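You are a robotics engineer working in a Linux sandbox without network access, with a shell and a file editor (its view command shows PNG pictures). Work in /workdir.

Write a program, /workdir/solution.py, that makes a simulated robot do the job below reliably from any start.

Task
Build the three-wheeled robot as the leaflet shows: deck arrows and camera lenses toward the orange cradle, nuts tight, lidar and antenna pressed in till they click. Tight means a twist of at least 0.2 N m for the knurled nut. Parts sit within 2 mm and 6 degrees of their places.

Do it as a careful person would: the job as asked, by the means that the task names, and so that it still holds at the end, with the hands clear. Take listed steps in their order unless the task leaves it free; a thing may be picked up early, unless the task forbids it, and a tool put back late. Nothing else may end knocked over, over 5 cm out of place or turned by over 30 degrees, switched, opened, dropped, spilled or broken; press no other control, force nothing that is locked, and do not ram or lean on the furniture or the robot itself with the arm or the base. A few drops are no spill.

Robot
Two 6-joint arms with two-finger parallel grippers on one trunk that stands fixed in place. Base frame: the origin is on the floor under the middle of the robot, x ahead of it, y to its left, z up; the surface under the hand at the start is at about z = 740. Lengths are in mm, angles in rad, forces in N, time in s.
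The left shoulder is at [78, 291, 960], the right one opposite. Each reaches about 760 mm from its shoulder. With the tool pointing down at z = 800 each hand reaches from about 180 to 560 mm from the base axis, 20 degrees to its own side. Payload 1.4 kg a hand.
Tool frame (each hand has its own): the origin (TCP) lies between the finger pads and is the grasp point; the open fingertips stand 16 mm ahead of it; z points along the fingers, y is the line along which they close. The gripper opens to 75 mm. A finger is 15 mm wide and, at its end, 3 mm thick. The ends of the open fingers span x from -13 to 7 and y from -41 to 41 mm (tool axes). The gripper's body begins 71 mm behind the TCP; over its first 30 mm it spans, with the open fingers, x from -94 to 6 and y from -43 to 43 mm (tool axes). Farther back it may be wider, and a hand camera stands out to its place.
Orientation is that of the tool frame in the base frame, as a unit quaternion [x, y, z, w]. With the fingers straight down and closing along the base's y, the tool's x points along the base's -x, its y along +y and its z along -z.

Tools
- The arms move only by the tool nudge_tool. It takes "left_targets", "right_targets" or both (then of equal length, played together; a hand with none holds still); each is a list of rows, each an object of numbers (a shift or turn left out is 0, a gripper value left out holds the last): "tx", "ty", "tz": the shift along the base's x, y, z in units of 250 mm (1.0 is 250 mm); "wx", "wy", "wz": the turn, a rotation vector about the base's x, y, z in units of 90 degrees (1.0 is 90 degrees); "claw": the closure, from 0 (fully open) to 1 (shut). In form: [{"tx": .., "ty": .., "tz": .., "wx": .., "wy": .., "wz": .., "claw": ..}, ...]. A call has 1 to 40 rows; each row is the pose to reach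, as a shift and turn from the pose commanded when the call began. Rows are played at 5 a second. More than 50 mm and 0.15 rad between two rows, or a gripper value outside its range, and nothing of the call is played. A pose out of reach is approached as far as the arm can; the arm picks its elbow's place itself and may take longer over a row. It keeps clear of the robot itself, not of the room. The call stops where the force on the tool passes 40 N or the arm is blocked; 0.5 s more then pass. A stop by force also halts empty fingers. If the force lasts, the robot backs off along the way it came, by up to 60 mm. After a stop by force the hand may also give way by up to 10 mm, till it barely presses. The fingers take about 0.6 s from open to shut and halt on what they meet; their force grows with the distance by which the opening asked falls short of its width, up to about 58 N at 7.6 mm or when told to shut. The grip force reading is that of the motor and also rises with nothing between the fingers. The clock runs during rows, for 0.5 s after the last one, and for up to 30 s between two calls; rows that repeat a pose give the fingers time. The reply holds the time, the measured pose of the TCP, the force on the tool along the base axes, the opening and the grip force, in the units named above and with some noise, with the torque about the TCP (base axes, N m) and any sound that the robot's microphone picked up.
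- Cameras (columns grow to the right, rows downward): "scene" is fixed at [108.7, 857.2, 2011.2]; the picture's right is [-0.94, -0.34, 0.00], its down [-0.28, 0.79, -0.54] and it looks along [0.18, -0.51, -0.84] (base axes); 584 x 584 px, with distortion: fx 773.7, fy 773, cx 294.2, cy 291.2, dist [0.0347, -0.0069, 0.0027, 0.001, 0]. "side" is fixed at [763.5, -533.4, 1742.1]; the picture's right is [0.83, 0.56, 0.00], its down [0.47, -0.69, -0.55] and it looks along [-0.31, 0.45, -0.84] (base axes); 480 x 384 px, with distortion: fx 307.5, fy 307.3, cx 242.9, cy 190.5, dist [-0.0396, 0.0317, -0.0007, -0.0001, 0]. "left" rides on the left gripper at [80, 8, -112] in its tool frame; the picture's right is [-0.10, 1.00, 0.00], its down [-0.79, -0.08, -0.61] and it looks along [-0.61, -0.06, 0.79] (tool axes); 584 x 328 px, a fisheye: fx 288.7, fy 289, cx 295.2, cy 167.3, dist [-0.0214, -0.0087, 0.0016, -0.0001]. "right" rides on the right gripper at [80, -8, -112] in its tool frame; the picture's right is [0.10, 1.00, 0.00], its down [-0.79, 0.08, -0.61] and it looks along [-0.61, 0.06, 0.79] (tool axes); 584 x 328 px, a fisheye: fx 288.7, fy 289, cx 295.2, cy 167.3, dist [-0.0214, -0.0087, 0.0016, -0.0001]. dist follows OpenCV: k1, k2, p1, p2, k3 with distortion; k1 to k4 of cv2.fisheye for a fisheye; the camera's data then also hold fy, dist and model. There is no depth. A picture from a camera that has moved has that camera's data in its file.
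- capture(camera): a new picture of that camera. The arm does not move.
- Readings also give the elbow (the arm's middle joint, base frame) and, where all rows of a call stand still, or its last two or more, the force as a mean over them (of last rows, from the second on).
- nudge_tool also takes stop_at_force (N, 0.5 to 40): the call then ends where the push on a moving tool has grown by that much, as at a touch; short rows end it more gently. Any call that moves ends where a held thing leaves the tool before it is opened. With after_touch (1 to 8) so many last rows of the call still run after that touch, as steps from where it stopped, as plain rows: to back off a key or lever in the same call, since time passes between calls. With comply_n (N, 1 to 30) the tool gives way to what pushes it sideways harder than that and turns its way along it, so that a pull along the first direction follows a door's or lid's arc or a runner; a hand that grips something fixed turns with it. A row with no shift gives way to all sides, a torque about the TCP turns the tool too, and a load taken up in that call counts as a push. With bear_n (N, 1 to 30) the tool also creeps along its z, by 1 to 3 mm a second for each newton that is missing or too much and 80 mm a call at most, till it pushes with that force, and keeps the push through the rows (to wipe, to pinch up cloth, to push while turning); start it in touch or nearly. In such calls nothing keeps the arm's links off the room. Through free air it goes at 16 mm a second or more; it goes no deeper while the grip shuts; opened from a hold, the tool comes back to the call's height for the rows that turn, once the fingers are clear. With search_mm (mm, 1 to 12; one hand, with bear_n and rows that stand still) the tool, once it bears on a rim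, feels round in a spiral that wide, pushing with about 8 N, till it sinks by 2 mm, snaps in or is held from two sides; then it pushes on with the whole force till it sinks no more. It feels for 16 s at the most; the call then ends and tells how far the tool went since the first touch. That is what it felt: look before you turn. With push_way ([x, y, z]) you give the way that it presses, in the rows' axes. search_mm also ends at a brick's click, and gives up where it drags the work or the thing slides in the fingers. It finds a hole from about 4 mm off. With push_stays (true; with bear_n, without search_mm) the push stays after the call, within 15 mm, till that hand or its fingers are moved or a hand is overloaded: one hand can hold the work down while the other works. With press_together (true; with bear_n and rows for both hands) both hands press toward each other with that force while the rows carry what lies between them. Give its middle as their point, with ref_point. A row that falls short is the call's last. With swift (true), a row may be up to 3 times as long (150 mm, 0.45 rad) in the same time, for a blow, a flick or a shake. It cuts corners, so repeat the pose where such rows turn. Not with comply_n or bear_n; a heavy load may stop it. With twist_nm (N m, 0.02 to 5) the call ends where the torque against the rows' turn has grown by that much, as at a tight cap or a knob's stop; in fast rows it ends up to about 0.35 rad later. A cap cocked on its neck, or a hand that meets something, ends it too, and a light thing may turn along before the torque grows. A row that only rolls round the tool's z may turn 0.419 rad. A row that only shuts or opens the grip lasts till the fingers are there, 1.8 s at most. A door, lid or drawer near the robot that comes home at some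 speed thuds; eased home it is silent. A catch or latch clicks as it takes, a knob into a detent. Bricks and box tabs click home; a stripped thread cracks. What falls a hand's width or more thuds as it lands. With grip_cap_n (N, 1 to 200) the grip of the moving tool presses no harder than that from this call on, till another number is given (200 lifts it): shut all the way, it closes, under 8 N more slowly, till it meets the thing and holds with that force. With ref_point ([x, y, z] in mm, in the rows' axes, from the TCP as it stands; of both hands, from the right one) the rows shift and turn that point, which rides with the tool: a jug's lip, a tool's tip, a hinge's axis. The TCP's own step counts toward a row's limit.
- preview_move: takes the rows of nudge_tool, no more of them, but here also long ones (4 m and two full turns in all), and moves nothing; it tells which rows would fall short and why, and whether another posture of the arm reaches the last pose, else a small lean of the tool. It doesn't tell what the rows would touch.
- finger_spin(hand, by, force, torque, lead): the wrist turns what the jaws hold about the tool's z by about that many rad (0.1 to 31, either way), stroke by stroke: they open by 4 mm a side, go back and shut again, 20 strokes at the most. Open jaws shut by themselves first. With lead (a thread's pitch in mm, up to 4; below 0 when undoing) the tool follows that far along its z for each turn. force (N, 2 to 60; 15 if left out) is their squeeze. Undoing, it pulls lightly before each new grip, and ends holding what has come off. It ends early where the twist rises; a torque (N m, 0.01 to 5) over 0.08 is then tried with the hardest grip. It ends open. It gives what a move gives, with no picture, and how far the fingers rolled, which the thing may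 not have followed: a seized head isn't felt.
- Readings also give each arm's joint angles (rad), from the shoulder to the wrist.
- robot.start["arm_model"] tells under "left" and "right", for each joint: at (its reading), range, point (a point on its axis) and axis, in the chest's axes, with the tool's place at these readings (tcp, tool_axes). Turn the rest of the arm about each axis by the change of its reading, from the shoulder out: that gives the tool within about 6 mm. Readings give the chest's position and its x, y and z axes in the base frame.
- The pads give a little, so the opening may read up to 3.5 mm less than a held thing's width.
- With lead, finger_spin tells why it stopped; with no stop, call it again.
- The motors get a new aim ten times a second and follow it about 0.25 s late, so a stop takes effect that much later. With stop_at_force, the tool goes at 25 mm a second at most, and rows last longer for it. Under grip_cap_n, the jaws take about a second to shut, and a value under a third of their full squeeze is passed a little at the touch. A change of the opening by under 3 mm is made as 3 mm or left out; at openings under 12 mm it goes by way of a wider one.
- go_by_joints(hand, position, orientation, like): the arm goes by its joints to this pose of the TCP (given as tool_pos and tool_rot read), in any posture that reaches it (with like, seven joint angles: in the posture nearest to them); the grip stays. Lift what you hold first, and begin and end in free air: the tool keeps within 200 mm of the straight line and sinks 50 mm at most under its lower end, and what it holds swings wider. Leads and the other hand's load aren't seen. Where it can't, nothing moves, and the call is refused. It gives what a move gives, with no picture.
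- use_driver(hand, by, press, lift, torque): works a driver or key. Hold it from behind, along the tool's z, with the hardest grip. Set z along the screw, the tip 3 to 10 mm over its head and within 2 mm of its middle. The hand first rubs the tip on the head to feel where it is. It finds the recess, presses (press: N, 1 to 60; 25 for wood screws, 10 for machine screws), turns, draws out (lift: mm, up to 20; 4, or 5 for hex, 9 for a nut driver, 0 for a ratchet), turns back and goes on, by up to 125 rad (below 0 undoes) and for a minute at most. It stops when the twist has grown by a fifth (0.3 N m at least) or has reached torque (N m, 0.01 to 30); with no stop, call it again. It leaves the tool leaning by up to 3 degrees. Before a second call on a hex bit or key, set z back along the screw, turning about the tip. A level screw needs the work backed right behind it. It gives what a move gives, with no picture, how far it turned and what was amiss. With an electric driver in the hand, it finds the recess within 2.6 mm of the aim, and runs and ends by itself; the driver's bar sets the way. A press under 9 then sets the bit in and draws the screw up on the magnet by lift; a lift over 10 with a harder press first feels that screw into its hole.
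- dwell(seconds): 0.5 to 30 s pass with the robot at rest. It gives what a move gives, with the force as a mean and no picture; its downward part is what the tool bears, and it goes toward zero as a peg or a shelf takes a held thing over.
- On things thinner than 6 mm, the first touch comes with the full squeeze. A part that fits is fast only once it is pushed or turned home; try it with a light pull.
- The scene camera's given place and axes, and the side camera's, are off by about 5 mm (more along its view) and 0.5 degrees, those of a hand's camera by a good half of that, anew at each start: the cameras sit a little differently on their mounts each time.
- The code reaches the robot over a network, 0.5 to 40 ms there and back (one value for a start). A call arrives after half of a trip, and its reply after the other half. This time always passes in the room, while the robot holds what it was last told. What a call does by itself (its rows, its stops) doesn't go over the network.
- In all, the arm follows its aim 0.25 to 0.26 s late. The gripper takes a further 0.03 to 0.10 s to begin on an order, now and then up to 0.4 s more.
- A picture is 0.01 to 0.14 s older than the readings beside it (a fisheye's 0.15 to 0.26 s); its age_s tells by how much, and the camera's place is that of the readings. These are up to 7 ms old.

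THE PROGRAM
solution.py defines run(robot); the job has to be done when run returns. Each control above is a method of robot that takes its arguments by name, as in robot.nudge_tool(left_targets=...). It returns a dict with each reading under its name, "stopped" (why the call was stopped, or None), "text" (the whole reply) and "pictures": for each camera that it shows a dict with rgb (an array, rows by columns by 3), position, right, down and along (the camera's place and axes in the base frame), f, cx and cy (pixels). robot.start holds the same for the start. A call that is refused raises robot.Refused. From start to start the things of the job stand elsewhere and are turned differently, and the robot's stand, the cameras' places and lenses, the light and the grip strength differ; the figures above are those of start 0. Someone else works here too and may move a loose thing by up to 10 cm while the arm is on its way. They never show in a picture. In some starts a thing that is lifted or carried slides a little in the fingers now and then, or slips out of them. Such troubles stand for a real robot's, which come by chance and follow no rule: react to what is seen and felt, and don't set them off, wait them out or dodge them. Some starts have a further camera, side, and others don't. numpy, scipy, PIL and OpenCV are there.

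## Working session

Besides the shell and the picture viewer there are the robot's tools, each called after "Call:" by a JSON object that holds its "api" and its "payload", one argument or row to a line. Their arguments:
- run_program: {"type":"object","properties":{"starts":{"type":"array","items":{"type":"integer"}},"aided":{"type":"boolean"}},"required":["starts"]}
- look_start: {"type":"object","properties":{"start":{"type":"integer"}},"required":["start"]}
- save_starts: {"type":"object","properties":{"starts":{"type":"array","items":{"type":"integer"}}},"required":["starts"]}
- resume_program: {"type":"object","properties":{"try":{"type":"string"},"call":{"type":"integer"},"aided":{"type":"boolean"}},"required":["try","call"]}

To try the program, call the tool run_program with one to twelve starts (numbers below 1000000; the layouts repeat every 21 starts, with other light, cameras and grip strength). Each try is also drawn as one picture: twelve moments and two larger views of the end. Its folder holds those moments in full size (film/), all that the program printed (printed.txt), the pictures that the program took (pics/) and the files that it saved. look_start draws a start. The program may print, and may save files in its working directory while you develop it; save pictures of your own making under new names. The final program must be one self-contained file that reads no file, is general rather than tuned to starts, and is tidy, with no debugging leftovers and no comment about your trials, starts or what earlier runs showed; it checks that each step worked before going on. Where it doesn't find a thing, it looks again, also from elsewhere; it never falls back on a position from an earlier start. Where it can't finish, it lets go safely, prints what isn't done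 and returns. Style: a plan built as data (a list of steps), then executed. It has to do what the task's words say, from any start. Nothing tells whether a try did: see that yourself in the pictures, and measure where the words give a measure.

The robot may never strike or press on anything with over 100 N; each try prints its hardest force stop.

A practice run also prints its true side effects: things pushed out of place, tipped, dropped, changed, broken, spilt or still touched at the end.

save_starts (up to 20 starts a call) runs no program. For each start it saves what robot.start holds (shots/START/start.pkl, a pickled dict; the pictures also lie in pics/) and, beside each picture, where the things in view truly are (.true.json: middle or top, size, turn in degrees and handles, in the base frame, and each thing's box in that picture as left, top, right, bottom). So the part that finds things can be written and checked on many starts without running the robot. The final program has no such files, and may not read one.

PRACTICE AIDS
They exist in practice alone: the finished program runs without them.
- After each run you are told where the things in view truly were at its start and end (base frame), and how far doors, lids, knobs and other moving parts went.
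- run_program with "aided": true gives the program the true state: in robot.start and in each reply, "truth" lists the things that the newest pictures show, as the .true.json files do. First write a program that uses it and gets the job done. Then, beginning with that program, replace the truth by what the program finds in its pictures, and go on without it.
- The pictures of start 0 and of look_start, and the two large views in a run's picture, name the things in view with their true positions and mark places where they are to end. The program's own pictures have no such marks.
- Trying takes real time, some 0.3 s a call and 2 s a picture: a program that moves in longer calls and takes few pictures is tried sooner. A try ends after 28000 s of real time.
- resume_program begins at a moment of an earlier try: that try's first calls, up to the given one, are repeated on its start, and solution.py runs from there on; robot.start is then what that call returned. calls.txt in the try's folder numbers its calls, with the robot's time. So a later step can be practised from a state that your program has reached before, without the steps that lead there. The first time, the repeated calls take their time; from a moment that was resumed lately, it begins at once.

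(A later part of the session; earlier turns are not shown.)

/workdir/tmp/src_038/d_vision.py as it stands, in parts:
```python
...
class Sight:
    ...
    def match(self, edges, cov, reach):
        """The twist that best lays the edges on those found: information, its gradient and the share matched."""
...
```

```bash
cd /workdir && cat tmp/ed.py && cat > tmp/sh1.py <<'E'
import re,sys,glob
import numpy as np
for run in ('035','034','037','038'):
    d=glob.glob(f'/workdir/runs/{run}_*')[0]; by={}
    for l in open(d+'/notes.txt'):
        m=re.match(r'\[(\d+) \d+s\]\s+fit (left|right) (chassis|lower|upper) ([\d.]+) (\d+) \((\S+) (\S+)\)',l)
        if m: by.setdefault((int(m[1]),m[2]),[]).append((m[3],float(m[4]),int(m[5]),float(m[7])))
    sc=[]
    for k,v in by.items():
        n=sum(x[2] for x in v); s=sum(x[1]*x[2] for x in v)/n; sc.append((s,n,k,v))
    a=np.array([(s,n) for s,n,_,_ in sc if n>60])
    print(run,len(sc),np.percentile(a[:,0],[2,5,10,25,50,75]).round(2))
    for s,n,k,v in sorted(sc)[:12]: print('   ',round(s,2),n,k,v)
E
python tmp/sh1.py
```

```text
def sub(f,a,b):
    f='/workdir/src/'+f if '/' not in f else f
    s=open(f).read(); assert s.count(a)==1,(f,s.count(a),a); open(f,'w').write(s.replace(a,b))
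def between(f,a,b,new):
    f='/workdir/src/'+f if '/' not in f else f
    s=open(f).read(); i=s.index(a); j=s.index(b,i) if b else len(s); open(f,'w').write(s[:i]+new+s[j:])
035 185 [0.55 0.56 0.62 0.7  0.76 0.82]
    0.52 122 (702, 'right') [('chassis', 0.51, 113, 3182.31), ('lower', 0.69, 9, 0.0)]
    0.54 229 (699, 'right') [('chassis', 0.55, 133, 3819.54), ('lower', 0.52, 96, 2452.28)]
    0.54 219 (709, 'right') [('chassis', 0.56, 128, 3720.42), ('lower', 0.52, 91, 2473.07)]
    0.55 474 (1044, 'left') [('chassis', 0.5, 36, 1787.91), ('lower', 0.62, 198, 4389.2), ('upper', 0.49, 240, 4083.83)]
    0.55 171 (912, 'right') [('chassis', 0.51, 59, 1298.73), ('lower', 0.56, 102, 1551.09), ('upper', 0.63, 10, 62.86)]
    0.55 1006 (325, 'left') [('chassis', 0.78, 46, 686.51), ('lower', 0.77, 320, 49703.93), ('lower', 0.78, 320, 49686.36), ('lower', 0.06, 320, 43290.82)]
    0.55 491 (952, 'left') [('chassis', 0.28, 71, 4850.06), ('lower', 0.51, 289, 9708.2), ('upper', 0.8, 131, 6334.64)]
    0.56 467 (1054, 'left') [('chassis', 0.51, 40, 1789.17), ('lower', 0.61, 192, 4393.28), ('upper', 0.52, 235, 3464.2)]
    0.56 978 (329, 'left') [('chassis', 0.55, 18, 226.13), ('lower', 0.14, 320, 48874.63), ('lower', 0.76, 320, 47489.72), ('lower', 0.77, 320, 47497.67)]
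    0.56 164 (903, 'right') [('chassis', 0.54, 67, 1261.76), ('lower', 0.57, 97, 1417.93)]
    0.56 117 (161, 'left') [('lower', 0.56, 117, 3139.42)]
    0.57 503 (941, 'left') [('chassis', 0.41, 115, 6735.2), ('lower', 0.54, 275, 9345.82), ('upper', 0.8, 113, 4643.8)]
034 43 [0.74 0.75 0.75 0.78 0.82 0.84]
    0.72 320 (131, 'right') [('chassis', 0.72, 320, 12253.35)]
    0.74 320 (316, 'left') [('chassis', 0.74, 320, 11973.93)]
    0.75 92 (315, 'right') [('chassis', 0.75, 92, 737.9)]
    0.75 320 (147, 'right') [('chassis', 0.75, 320, 13164.24)]
    0.75 320 (329, 'left') [('chassis', 0.75, 320, 11603.45)]
    0.76 71 (126, 'left') [('chassis', 0.76, 71, 563.27)]
    0.77 223 (307, 'right') [('chassis', 0.77, 223, 2841.24)]
    0.77 320 (308, 'left') [('chassis', 0.77, 320, 11890.84)]
    0.77 98 (234, 'left') [('chassis', 0.77, 98, 1163.11)]
    0.78 204 (257, 'right') [('chassis', 0.78, 204, 2372.76)]
    0.78 320 (266, 'left') [('chassis', 0.78, 320, 10855.87)]
    0.78 320 (278, 'left') [('chassis', 0.78, 320, 15741.58)]
037 189 [0.08 0.09 0.11 0.22 0.52 0.71]
    0.03 26 (826, 'left') [('chassis', 0.03, 26, 456.18)]
    0.04 193 (839, 'right') [('chassis', 0.04, 193, 4292.23)]
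    0.07 256 (779, 'left') [('chassis', 0.07, 256, 16892.47)]
    0.07 305 (867, 'left') [('chassis', 0.07, 305, 14813.24)]
    0.07 320 (795, 'left') [('chassis', 0.07, 320, 25591.12)]
    0.08 219 (747, 'left') [('chassis', 0.08, 219, 4862.59)]
    0.08 227 (883, 'right') [('chassis', 0.08, 227, 5380.64)]
    0.08 284 (875, 'right') [('chassis', 0.08, 284, 5595.65)]
    0.08 286 (896, 'right') [('chassis', 0.08, 286, 5351.2)]
    0.08 320 (800, 'left') [('chassis', 0.08, 320, 25715.97)]
    0.09 63 (829, 'left') [('chassis', 0.09, 63, 723.68)]
    0.09 126 (845, 'left') [('chassis', 0.09, 126, 1910.82)]
038 44 [0.22 0.39 0.62 0.68 0.76 0.82]
    0.17 320 (260, 'left') [('chassis', 0.17, 320, 23976.8)]
    0.23 312 (263, 'left') [('chassis', 0.23, 312, 18561.43)]
    0.37 301 (203, 'left') [('chassis', 0.37, 301, 22606.3)]
    0.53 313 (199, 'left') [('chassis', 0.53, 313, 23305.15)]
    0.62 320 (169, 'left') [('chassis', 0.62, 320, 29914.61)]
    0.62 320 (183, 'left') [('chassis', 0.62, 320, 28544.94)]
    0.63 196 (108, 'right') [('chassis', 0.63, 196, 5885.01)]
    0.64 164 (233, 'left') [('chassis', 0.64, 164, 2229.72)]
    0.64 175 (237, 'left') [('chassis', 0.64, 175, 2765.2)]
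    0.64 192 (118, 'right') [('chassis', 0.64, 192, 5241.86)]
    0.67 314 (216, 'right') [('chassis', 0.67, 314, 6566.11)]
    0.68 320 (274, 'left') [('chassis', 0.68, 320, 12877.37)]
```

```bash
cd /workdir && grep -n "joints_for(\|tool_at(\|jacobian(\|arm_frames(\|\.stand(" src/*.py | grep -v "arm\.joints_for\|arm\.tool_at\|self\.joints_for" ; cat dev/tail.py; cat dev/m_full.py; cat dev/m_main.py; cat dev/build.py
```

```text
src/a_math.py:107:def arm_frames(hand, joints):
src/a_math.py:116:def tool_at(hand, joints):
src/a_math.py:117:    return arm_frames(hand, joints)[-1]
src/a_math.py:120:def jacobian(hand, joints, point):
src/a_math.py:121:    frames = arm_frames(hand, joints)
src/a_math.py:127:def joints_for(hand, tool):
src/a_math.py:146:    frames = arm_frames(hand, joints)
src/a_math.py:150:        load[:link + 1] -= 0.00981 * mass * jacobian(hand, joints, carry(frames[link], middle))[2, :link + 1]
src/c_parts.py:165:    frames = arm_frames(hand, joints)
src/d_vision.py:195:        self.postures[hand] = Posture(hand, joints, tool_at(hand, joints), self.factors(hand, joints, play))
src/d_vision.py:240:        frame = tool_at(posture.hand, joints) @ inverse(tool_at(posture.hand, posture.joints)) @ posture.tool
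src/d_vision.py:241:        stand, base = self.stand(posture.hand), (posture.hand, "base")
src/d_vision.py:242:        slopes = twist_axes(stand) @ jacobian(posture.hand, joints, (frame @ local)[:3, 3])
src/f_arm.py:27:        load, lift = gravity_load(self.hand, joints), jacobian(self.hand, joints, tool_at(self.hand, joints)[:3, 3])[2]
src/f_arm.py:74:    def joints_for(self, tools):
src/f_arm.py:75:        return joints_for(self.hand, inverse(self.sight.stand(self.hand)) @ tools)
src/f_arm.py:77:    def tool_at(self, joints):
src/f_arm.py:78:        return self.sight.stand(self.hand) @ tool_at(self.hand, joints)
src/f_arm.py:80:    def jacobian(self, point):
src/f_arm.py:81:        stand = self.sight.stand(self.hand)
src/f_arm.py:82:        return twist_axes(stand) @ jacobian(self.hand, self.joints, carry(inverse(stand), point))
src/f_arm.py:86:        return -self.jacobian(point)[2] / 1000 / STIFFNESS
src/f_arm.py:111:        links[..., :3] = carry(self.sight.stand(self.hand), links[..., :3])
src/f_arm.py:112:        return np.concatenate([placed(self.tool_at(joints), local), links], -2)
src/f_arm.py:118:            start, targets = tool_at(self.hand, self.aim), []
src/f_arm.py:120:                twist = twist_between(start, tool_at(self.hand, self.aim)) / np.repeat([250, np.pi / 2], 3)
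src/f_arm.py:135:            tools = tool_at(self.hand, np.linspace(last, aim, 9))
src/f_arm.py:193:            slopes = weights @ self.jacobian(self.tool[:3, 3])
src/f_arm.py:236:            slopes = jacobian(hand, joints, tool[:3, 3]) * weights[:, None]
src/f_arm.py:237:            miss = twist_between(tool_at(hand, joints), tool) * weights
src/g_space.py:55:        aimed = tool_at(arm.hand, postures + arm.reading - arm.joints)
src/j_hands.py:253:        out, slopes = arm.outward(foot), arm.jacobian(foot)


# ======================================================================== dev tail
import pickle, time, traceback, io, base64, zlib, os
np.set_printoptions(precision=2, suppress=True, linewidth=220)
_T0 = time.time(); _NOTES = []; _TAPE = None
def _fmt(a):
    if isinstance(a, (float, np.floating)): return f"{a:.2f}"
    if isinstance(a, (list, tuple)): return "(" + " ".join(_fmt(b) for b in a) + ")"
    return str(a)
def note(*a):
    _NOTES.append(f"[{len(_TAPE.log) - 1 + _TAPE.base if _TAPE else 0} {time.time() - _T0:.0f}s] " + " ".join(_fmt(b) for b in a))
    if ECHO: print(_NOTES[-1])
ECHO = False; TIME_CAP = 5400; MAX_MISHAPS = 4
class Tape:
    def __init__(s, robot):
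        s._r = robot; s.start = robot.start; s.Refused = robot.Refused; s.base = 0
        s.log = [("start", {}, s.slim(robot.start), 0)]; s.spent = 0
    def slim(s, r):
        r = dict(r)
        if "pictures" in r:
            r["pictures"] = {c: {**p, "rgb": cv2.imencode(".png", np.asarray(p["rgb"]))[1].tobytes()} for c, p in r["pictures"].items()}
        return r
    def __getattr__(s, name):
        def call(**kw):
            t = time.time()
            if t - _T0 > TIME_CAP: raise SystemExit("time cap")
            try: r = getattr(s._r, name)(**kw)
            except s.Refused as e:
                s.log.append((name, kw, {"refused": str(e)}, time.time() - t)); note("REFUSED", name, e); raise
            s.log.append((name, kw, s.slim(r), time.time() - t)); s.spent += time.time() - t
            return r
        return call
class _P(pickle.Pickler):
    def persistent_id(s, o):
        if isinstance(o, type) and globals().get(o.__name__) is o and o.__module__ == Trouble.__module__: return ("g", o.__name__)
        if isinstance(o, Shape):
            for k, v in SHAPES.items():
                if v is o: return ("s", k)
        if isinstance(o, Tape): return ("r", 0)
class _U(pickle.Unpickler):
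    def persistent_load(s, i): return globals()[i[1]] if i[0] == "g" else SHAPES[i[1]] if i[0] == "s" else _TAPE
def freeze(o):
    f = io.BytesIO(); _P(f).dump(o); return zlib.compress(f.getvalue(), 1)
def thaw(b): return _U(io.BytesIO(zlib.decompress(b))).load()
def checkpoint(o, name=""):
    if SAVE:
        n = len(_TAPE.log) - 1 + _TAPE.base
        open(f"state_{n}.bin", "wb").write(freeze(o)); note("checkpoint", name)
SAVE = True
_final_run = globals().get("run")
def run(robot):
    global _TAPE
    _TAPE = Tape(robot)
    try: dev_main(_TAPE)
    except BaseException:
        note(traceback.format_exc()); print(traceback.format_exc()[-300:])
    finally:
        pickle.dump(_TAPE.log, open("tape.pkl", "wb")); open("notes.txt", "w").write("\n".join(_NOTES) + "\n")
        print(f"calls {len(_TAPE.log) - 1} pics {sum(e[0] == 'capture' for e in _TAPE.log)} real {time.time() - _T0:.0f}s in calls {_TAPE.spent:.0f}s")
def dev_main(robot): _final_run(robot)
RESUME = None; FIRST = 0; LAST = 19
def resume(run, n):
    import glob
    _TAPE.base = n
    eyes = thaw(open(glob.glob(f"/workdir/runs/{run}*/state_{n}.bin")[0], "rb").read())
    for k, v in dict(clicks=0, still=False).items(): eyes.rig.__dict__.setdefault(k, v)
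    for h, arm in eyes.rig.arms.items(): arm.__dict__.setdefault('friction', Friction(h)); arm.__dict__.setdefault('stopped', False)
    eyes.__dict__.setdefault('faced', [])
    if not eyes.parts("jig"):
        S = eyes.sight; f = S.where(eyes.chassis); S.tie(S.add("jig", f, np.eye(6)), eyes.chassis, f, spread(0.3, 0.3, 0.1, 0.01, 0.01, 0.05))
    return eyes
def dev_main(robot):
    if RESUME: eyes = resume(*RESUME)
    else:
        eyes = Eyes(Rig(robot))
        eyes.calibrate(); eyes.survey(); checkpoint(eyes, "surveyed")
    hands = Hands(eyes)
    for k, step in list(enumerate(PLAN))[FIRST:LAST]:
        note("=== STEP", k, step.kind)
        hands.place(step); checkpoint(eyes, f"done {k}")
#!/usr/bin/env python
"""build.py            -> final solution.py (no #dbg lines)
build.py MAIN.py [k=v] -> dev solution.py with tail and dev_main from MAIN.py"""
import sys,glob,re
src="\n\n".join(open(f).read().strip("\n")+"\n" for f in sorted(glob.glob('/workdir/src/*.py')))
if len(sys.argv)<2:
    src="".join(l for l in src.splitlines(True) if not l.rstrip().endswith('#dbg'))
else:
    src+=open('/workdir/dev/tail.py').read()+"\n"+open(sys.argv[1]).read()+"\n"+"".join(a+"\n" for a in sys.argv[2:])
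compile(src,'solution.py','exec')
open('/workdir/solution.py','w').write(src); print('built',src.count("\n"),'lines')
```

```bash
cd /workdir && cat src/i_grasps.py
```

```text
# ---------------------------------------------------------------- grasps and moves

HOVER, DETOUR, GRAZE = 45.0, 2.5, -2.0
NUT_WIDTH, NUT_FREE = 26.2, 37.5
ACROSS = turn("z", np.pi / 2)
PAD = np.array([(4.9, 13.3), (-3.6, 13.3), (-22, -8), (4.9, -8)])
LOW_BALLS = np.array([(82, 0, -115, 18), (5, 0, 14.5, 1.5), (-3, 0, 14.5, 1.5), (-85, 0, -66, 14), (-44, 0, -165, 35)])
PINCHES = turn("y", np.pi - radians(np.arange(42, 63, 2))) @ shift(4.6, 0, -14.3)

# Pairs of faces that the pads can take: the frame between them, whose y is the line of closing, then their
# distance and their half sizes along x and z. A cylinder is touched along a line, so one half size is 0.
HANDLES = {
    "drive": [(np.eye(4), 35.1, 13.5, 14.4),
              *((shift(29.2) @ turn("x", radians(roll)), 51.2, 9.5, 0) for roll in range(-36, 37, 9))],
    "short": [(np.eye(4), 14, 0, 15)],
    "long": [(np.eye(4), 14, 0, 25)],
    "lower": [(shift(-8.1, 0, 10) @ ACROSS, 42.4, 39, 6), (shift(52.1, 0, 7.5) @ ACROSS, 40.4, 31, 3.5),
              (shift(52.1, 0, 7.5), 62.4, 20, 3.5), *((shift(-8.1, y, 10), 2.3, 12, 6) for y in (-38.1, 38.1))],
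    "upper": [*((shift(z=10.5) @ way, 37, 0, 6.5) for way in ROUND[:12]), (shift(57.9, 0, 7.5) @ ACROSS, 30.3, 36, 3.5)],
    "nut": [(shift(z=11.65), NUT_WIDTH, 0, 5.3)],
    "battery": [(shift(z=15) @ ACROSS, 35.3, 35.5, 15), (shift(z=15), 71, 17.6, 15)],
    "computer": [(shift(z=8.35) @ ACROSS, 33, 27.6, 8.35), (shift(z=8.35), 55.2, 16.5, 8.35)],
    "stereo": [(shift(z=14) @ ACROSS, 22.6, 14, 14), (shift(z=14), 64.6, 11.3, 14)],
    "lidar": [(shift(z=32.8), 46.2, 0, 10.5)],
    "antenna": [(shift(z=48), 8.3, 0, 20)],
}


class Grasps:
    """The tool poses, in a part's frame, at which the pads hold it firmly and nothing else of the hand touches it."""

    def __init__(self, kind):
        shape, found, pad = SHAPES[kind], [], ConvexHull(PAD).equations
        leans = turn("y", np.pi + radians(np.arange(-135, 136, 7.5)))
        for frame, width, half_x, half_z in HANDLES[kind]:
            face = np.array([(x, 0, z) for x in np.arange(-half_x, half_x + 0.1, 1.5) for z in np.arange(-half_z, half_z + 0.1, 0.5)])
            heights = np.linspace(-half_z, half_z, 2 * int(half_z / 6) + 3) if half_z else [0]
            anchors = [(0, 0, z) for z in heights] + [(x, 0, half_z / 2) for x in (5 - half_x, half_x - 5) if half_x > 15]
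            depths = shift(z=[-4.5, -8, -11.5] if half_x * half_z == 0 else [-7.5, -11])[:, None, None, None]
            tools = (pose(at=anchors)[:, None, None] @ leans[:, None] @ HALF_TURNS @ depths).reshape(-1, 4, 4)
            points = carry(inverse(tools), face)[..., ::2]
            touch = (points @ pad[:, :2].T + pad[:, 2] < 0).all(-1)[..., None]
            count = touch.sum(1) + 1e-6
            middle = (points * touch).sum(1) / count
            extent = np.sqrt(((points - middle[:, None]) ** 2 * touch).sum((1, 2)) / count[:, 0])
            tools = frame @ tools
            balls = placed(tools, hand_balls("left", width + 5))
            gap = (shape.distance(balls[..., :3].reshape(-1, 3)).reshape(len(tools), -1) - balls[..., 3]).min(1)
            lever = norm(tools[:, :3, 3] + 7 * tools[:, :3, 2] - shape.middle, axis=1)
            cost = ((3.5 / np.maximum(extent, 0.1)) ** 2 + (lever / 40) ** 2 + (max(width - 55, 0) / 9) ** 2
                    + 2 * (width < 6) + 2 * abs(frame[2, 1]) + 0.7 * (half_z == 0))
            found += [(tools[k], width, cost[k]) for k in np.flatnonzero((extent > 1.9) & (gap > 0.5))]
        tools, widths, costs = (np.array(column) for column in zip(*found))
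        signs = ((KINDS[kind].turns[:, None] @ tools) * np.sqrt(np.arange(2, 18)).reshape(4, 4)).sum((2, 3)).min(0)
        unlike = np.unique(signs.round(5), return_index=True)[1]
        self.tools, self.widths, self.costs = tools[unlike], widths[unlike], costs[unlike]


@dataclass
class Move:
    """One pick and one put of a part: at its seat if final, else on the bench."""
    arm: Arm
    grasp: np.ndarray
    width: float
    target: np.ndarray
    final: bool
    cost: float


class Planner:
    """Chooses hand and grasp for taking a part to its seat, or to a spot on the bench from which that is easier."""

    def __init__(self, rig):
        self.rig, self.sight, self.grasps = rig, rig.sight, {kind: Grasps(kind) for kind in HANDLES}

    def costs(self, body, frames, grasps, widths, rise=HOVER, careful=True, stretch=8):
        """For each arm, part frame and grasp, how awkward it is to come down on the part from that far above."""
        tools = frames[:, None] @ grasps
        low = (tools[..., 2, :] @ np.c_[LOW_BALLS[:, :3], np.ones(len(LOW_BALLS))].T - LOW_BALLS[:, 3]).min(-1)
        index = np.nonzero((low > BENCH + GRAZE) & (tools[..., 2, 2] < 0.05) & (abs(tools[..., 2, 1]) < 0.7))
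        costs = np.full((2, *tools.shape[:2]), np.inf)
        for arm, cost in zip(self.rig.arms.values(), costs):
            ends = arm.joints_for(shift(z=[0, rise])[:, None] @ tools[index])
            cost[index] = arm.strain(ends).mean(0) + 0.8 * (1 + tools[index][:, 2, 2]) + 2 * tools[index][:, 2, 1] ** 2
            elbow = np.nan_to_num(ends[..., 2]).min(0)
            cost[index] += stretch * (np.maximum(1.05 - elbow, 0) ** 2 + np.maximum(1.4 - elbow, 0) ** 2 / 25)
            if careful:
                space, gaps = Space(arm, skip=[body]), np.where(np.isfinite(cost), FAR, GRAZE)
                for height, width in itertools.product(rise * np.linspace(0, 1, 3 + int(rise / 40)) ** 1.5, set(widths)):
                    open_ = np.argwhere((gaps > GRAZE) & (widths == width))
                    for first in range(0, len(open_), 1000):
                        chunk = tuple(open_[first:first + 1000].T)
                        found = space.clearance(arm.joints_for(backed(tools[chunk], height)), min(width + 7, OPEN), loaded=False)
                        gaps[chunk] = np.minimum(gaps[chunk], np.nan_to_num(found, nan=GRAZE))
                cost += np.where(gaps > GRAZE, np.maximum(6 - gaps, 0) ** 2 / 14 + 8 * np.maximum(1 - gaps, 0), np.inf)
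        return costs

    def spots(self, body):
        """Part frames at free places, indexed by place and heading, then by turns that don't matter; and their costs."""
        sight, shape, known = self.sight, body.shape, KINDS[body.kind]
        places = np.mgrid[215:620:13, -600:600:13, BENCH:BENCH + 1].reshape(3, -1).T + np.r_[sight.random.uniform(0, 13, 2), 0]
        if body.kind in ("lower", "upper"):
            places[:80] = carry(sight.station, DECK_RACKS.repeat(40, 0) + sight.random.uniform(-1, 1, (80, 3)) * (28, 24, 0))
        reach = norm((shape.edge_points - shape.middle)[:, :2], axis=1).max()
        disc = np.mgrid[-96:97:12, -96:97:12, 9:10].reshape(3, -1).T
        disc = np.vstack([disc[norm(disc[:, :2], axis=1) < reach], *carry(ROUND, [(reach, 0, 9), (reach, 0, 60)])])
        balls = placed(pose(at=places), np.c_[disc, np.zeros(len(disc))])
        room = Space(self.rig.arms["left"], skip=[body]).gaps(balls, floor=1).min(1)
        room[:80] *= 2 if body.kind in ("lower", "upper") else 1
        room[~sight.on_bench(places, reach + 25)] = 0
        far = np.array([norm((places - arm_base(hand))[:, :2], axis=1) for hand in HANDS])
        chosen, free = [], room > 6.5
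        for distance in [far.max(0), *far] * 6:
            if free.any():
                chosen.append(np.where(free, abs(distance - 400) / 10 - np.minimum(room, 25), np.inf).argmin())
                free &= norm(places - places[chosen[-1]], axis=1) > 30 + 3 * len(chosen)
        stance = known.stances[0] @ shift(*-shape.middle)
        stance = shift(z=-carry(stance, shape.corners)[:, 2].min()) @ stance
        headings = UPRIGHT if len(known.turns) >= len(ROUND) else ROUND[:len(ROUND) // len(known.turns)]
        frames = pose(at=places[chosen])[:, None, None] @ headings[:, None] @ stance @ known.turns
        return frames.reshape(-1, len(known.turns), 4, 4), np.repeat(np.maximum(25 - room[chosen], 0) / 15, len(headings))

    def plan(self, body, seats, seat_costs, rise, whim):
        """The first move of the cheapest way to any of these seat frames; None if the part cannot be taken where it is.

        The costs of the picks are blurred by the whim, so that a further try is not the same as the last.
        """
        grasps, turns = self.grasps[body.kind], KINDS[body.kind].turns
        picks = self.costs(body, self.sight.where(body) @ turns, grasps.tools, grasps.widths)
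        picks += whim * self.sight.random.random(picks.shape) + whim * self.sight.random.random((2, 1, 1))
        puts = self.costs(body, seats, grasps.tools, grasps.widths, rise, stretch=50) + seat_costs[..., None]
        ranks = [(costs.min((0, 1)) + grasps.costs) for costs in (picks, puts)]
        if not np.isfinite(ranks[0]).any():
            return None
        chosen = np.unique([np.argsort(rank)[:150] for rank in (*ranks, (picks.min(1) + puts.min(1)).min(0) + grasps.costs)])
        picks, puts, effort = picks[..., chosen], puts[..., chosen], grasps.costs[chosen]
        tools, widths = grasps.tools[chosen], grasps.widths[chosen]
        taken, seated = picks.min(1) + effort, puts.min(1)
        onward = seated
        if (taken + seated).min() >= ranks[0].min() + ranks[1].min() + DETOUR:
            spots, spot_costs = self.spots(body)
            rests = self.costs(body, spots.reshape(-1, 4, 4), tools, widths, careful=False).reshape(2, *spots.shape[:2], len(chosen))
            checked = set()
            while len(spots):
                onward, rest = seated, rests.min(2)
                for _ in range(2):
                    values = (rest + (onward + effort)[:, None]).min((0, 2)) + spot_costs + DETOUR
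                    detours = rest + values[:, None]
                    onward = np.minimum(seated, detours.min(1))
                side, grasp = np.unravel_index((taken + onward).argmin(), taken.shape)
                spot = detours[side, :, grasp].argmin()
                if spot in checked or seated[side, grasp] <= onward[side, grasp]:
                    break
                checked.add(spot)
                rests[:, spot] = self.costs(body, spots[spot], tools, widths)
        total = taken + onward
        note("plan", body.kind, "direct", (taken + seated).min(), "best", total.min(), "pick", ranks[0].min(), "seat", ranks[1].min())  #dbg
        if not np.isfinite(total).any():
            raise Trouble(f"no grasp takes the {body.name} to its place")
        side, grasp = np.unravel_index(total.argmin(), total.shape)
        final = seated[side, grasp] <= onward[side, grasp]
        target = seats[puts[side, :, grasp].argmin()] if final else spots[spot, rests[side, spot, :, grasp].argmin()]
        spun = turns[picks[side, :, grasp].argmin()]
        return Move(self.rig.arms[HANDS[side]], spun @ tools[grasp], widths[grasp], target @ inverse(spun), final, total.min())

    def stroke(self, body, seat):
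        """A long and easy clockwise turn of the nut.

        Gives the arm, its first tool pose from the nut's foot, the angle, and the height of that foot over the seat
        at which the hand stops following it down, so as to pass over whatever stands beside it.
        """
        grasps, turns = self.grasps[body.kind], np.concatenate([ROUND[::-1]] * 2)
        costs = self.costs(body, pose(at=seat[:3, 3]) @ ROUND[::-1], grasps.tools, grasps.widths + 5, 8, stretch=0)
        costs = np.tile(costs, (1, 2, 1)) + grasps.costs + np.where(grasps.tools[:, 2, 2] < -0.68, 0, 30)
        best = np.inf, None, None
        for count in range(3, 16):
            spans = sliding_window_view(costs, count, 1)
            effort = (spans.mean(-1) + 6) / (count - 1)
            side, first, grasp = np.unravel_index(effort.argmin(), effort.shape)
            if effort.min() < best[0]:
                best = effort.min(), self.rig.arms[HANDS[side]], turns[first] @ grasps.tools[grasp], (count - 1) * radians(15)
        if best[1] is None:
            raise Trouble(f"no hand can turn the {body.name}")
        _, arm, first, span = best
        postures = arm.joints_for(pose(at=seat[:3, 3]) @ turn("z", np.linspace(0, -span, 30)) @ first)
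        gap = min(Space(arm, skip=[body]).clearance(postures, NUT_FREE + more, loaded=False).min() for more in (0, 4, 8))
        return arm, first, span, min(4 - gap, 3.5)

    def haul(self, body, whim):
        """The arm, a pinch that bites past the part's nearer flank however askew, its width, and a free way to drag it nearer."""
        frame, tools, sizes = self.sight.where(body), [], []
        points, middle = carry(frame, body.shape.edge_points), carry(frame, body.shape.middle)
        heights = BENCH + np.maximum(np.array([0.6, 0.75, 0.9]) * np.ptp(points[:, 2]), 13)
        for heading, bite, height in itertools.product(turn("z", radians(np.arange(-90, 91, 6))), (5, 7, 9, 12, 16), heights):
            along, across = (points @ heading[:3, :2]).T
            tip = along[abs(across - (across.max() + across.min()) / 2) > np.ptp(across) / 2 - 0.7].min() + bite
            low, high = np.percentile(across[along < tip + 4], (0, 100))
            if high - low < OPEN - 7:
                tools += list(heading @ shift(tip, (low + high) / 2, height) @ PINCHES)
                sizes += [(4 * np.ceil((high - low) / 4), bite)] * len(PINCHES)
        tools, (widths, bites) = np.reshape(tools, (-1, 4, 4)), np.reshape(sizes, (-1, 2)).T
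        costs = self.costs(body, UPRIGHT, tools, widths, stretch=2)[:, 0] + 120 / bites + (np.maximum(widths - 52, 0) / 7) ** 2
        if not np.isfinite(costs).any():
            return None
        side, best = np.unravel_index((costs + whim * self.sight.random.random(costs.shape)).argmin(), costs.shape)
        arm = self.rig.arms[HANDS[side]]
        out = arm.outward(middle)
        ways = carry(turn("z", radians(np.arange(-75, 76, 15))), np.outer((-35, -55, -80), out)).reshape(-1, 3) + 2 * UP
        stages = pose(at=ways[:, None] * np.linspace(0.25, 1, 4)[:, None])
        room = Space(arm, skip=[body]).gaps(placed(stages, np.r_[middle, norm((points - middle)[:, :2], axis=1).max()][None]), floor=1)
        efforts = self.costs(body, stages.reshape(-1, 4, 4), tools[[best]], widths[[best]], 10, stretch=0)[side].reshape(len(ways), -1)
        efforts = np.minimum(efforts, 100).mean(1) + np.maximum(8 - room, 0).max((1, 2)) + ways @ out / 4
        note("haul", arm.hand, "cost", costs[side, best], "bite", bites[best], "width", widths[best], "lean", np.degrees(np.arccos(-tools[best][2, 2])), np.degrees(arm.joints_for(tools[best])), "way", ways[efforts.argmin()], efforts.min(), room[efforts.argmin()].min())  #dbg
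        return arm, inverse(frame) @ tools[best], widths[best], ways[efforts.argmin()]

    def spot_for(self, arm):
        """Where the arm can set down what it holds."""
        body = arm.load
        spots, spot_costs = self.spots(body)
        frames, grasp = spots.reshape(-1, 4, 4), inverse(self.sight.belief.values[body])
        for careful in (True, False):
            costs = self.costs(body, frames, grasp[None], np.array([arm.opening]), careful=careful)[HANDS.index(arm.hand), :, 0]
            if np.isfinite(costs).any():
                return frames[(costs + spot_costs.repeat(spots.shape[1])).argmin()]
        raise Trouble(f"there is no place to set the {body.name} down")
```

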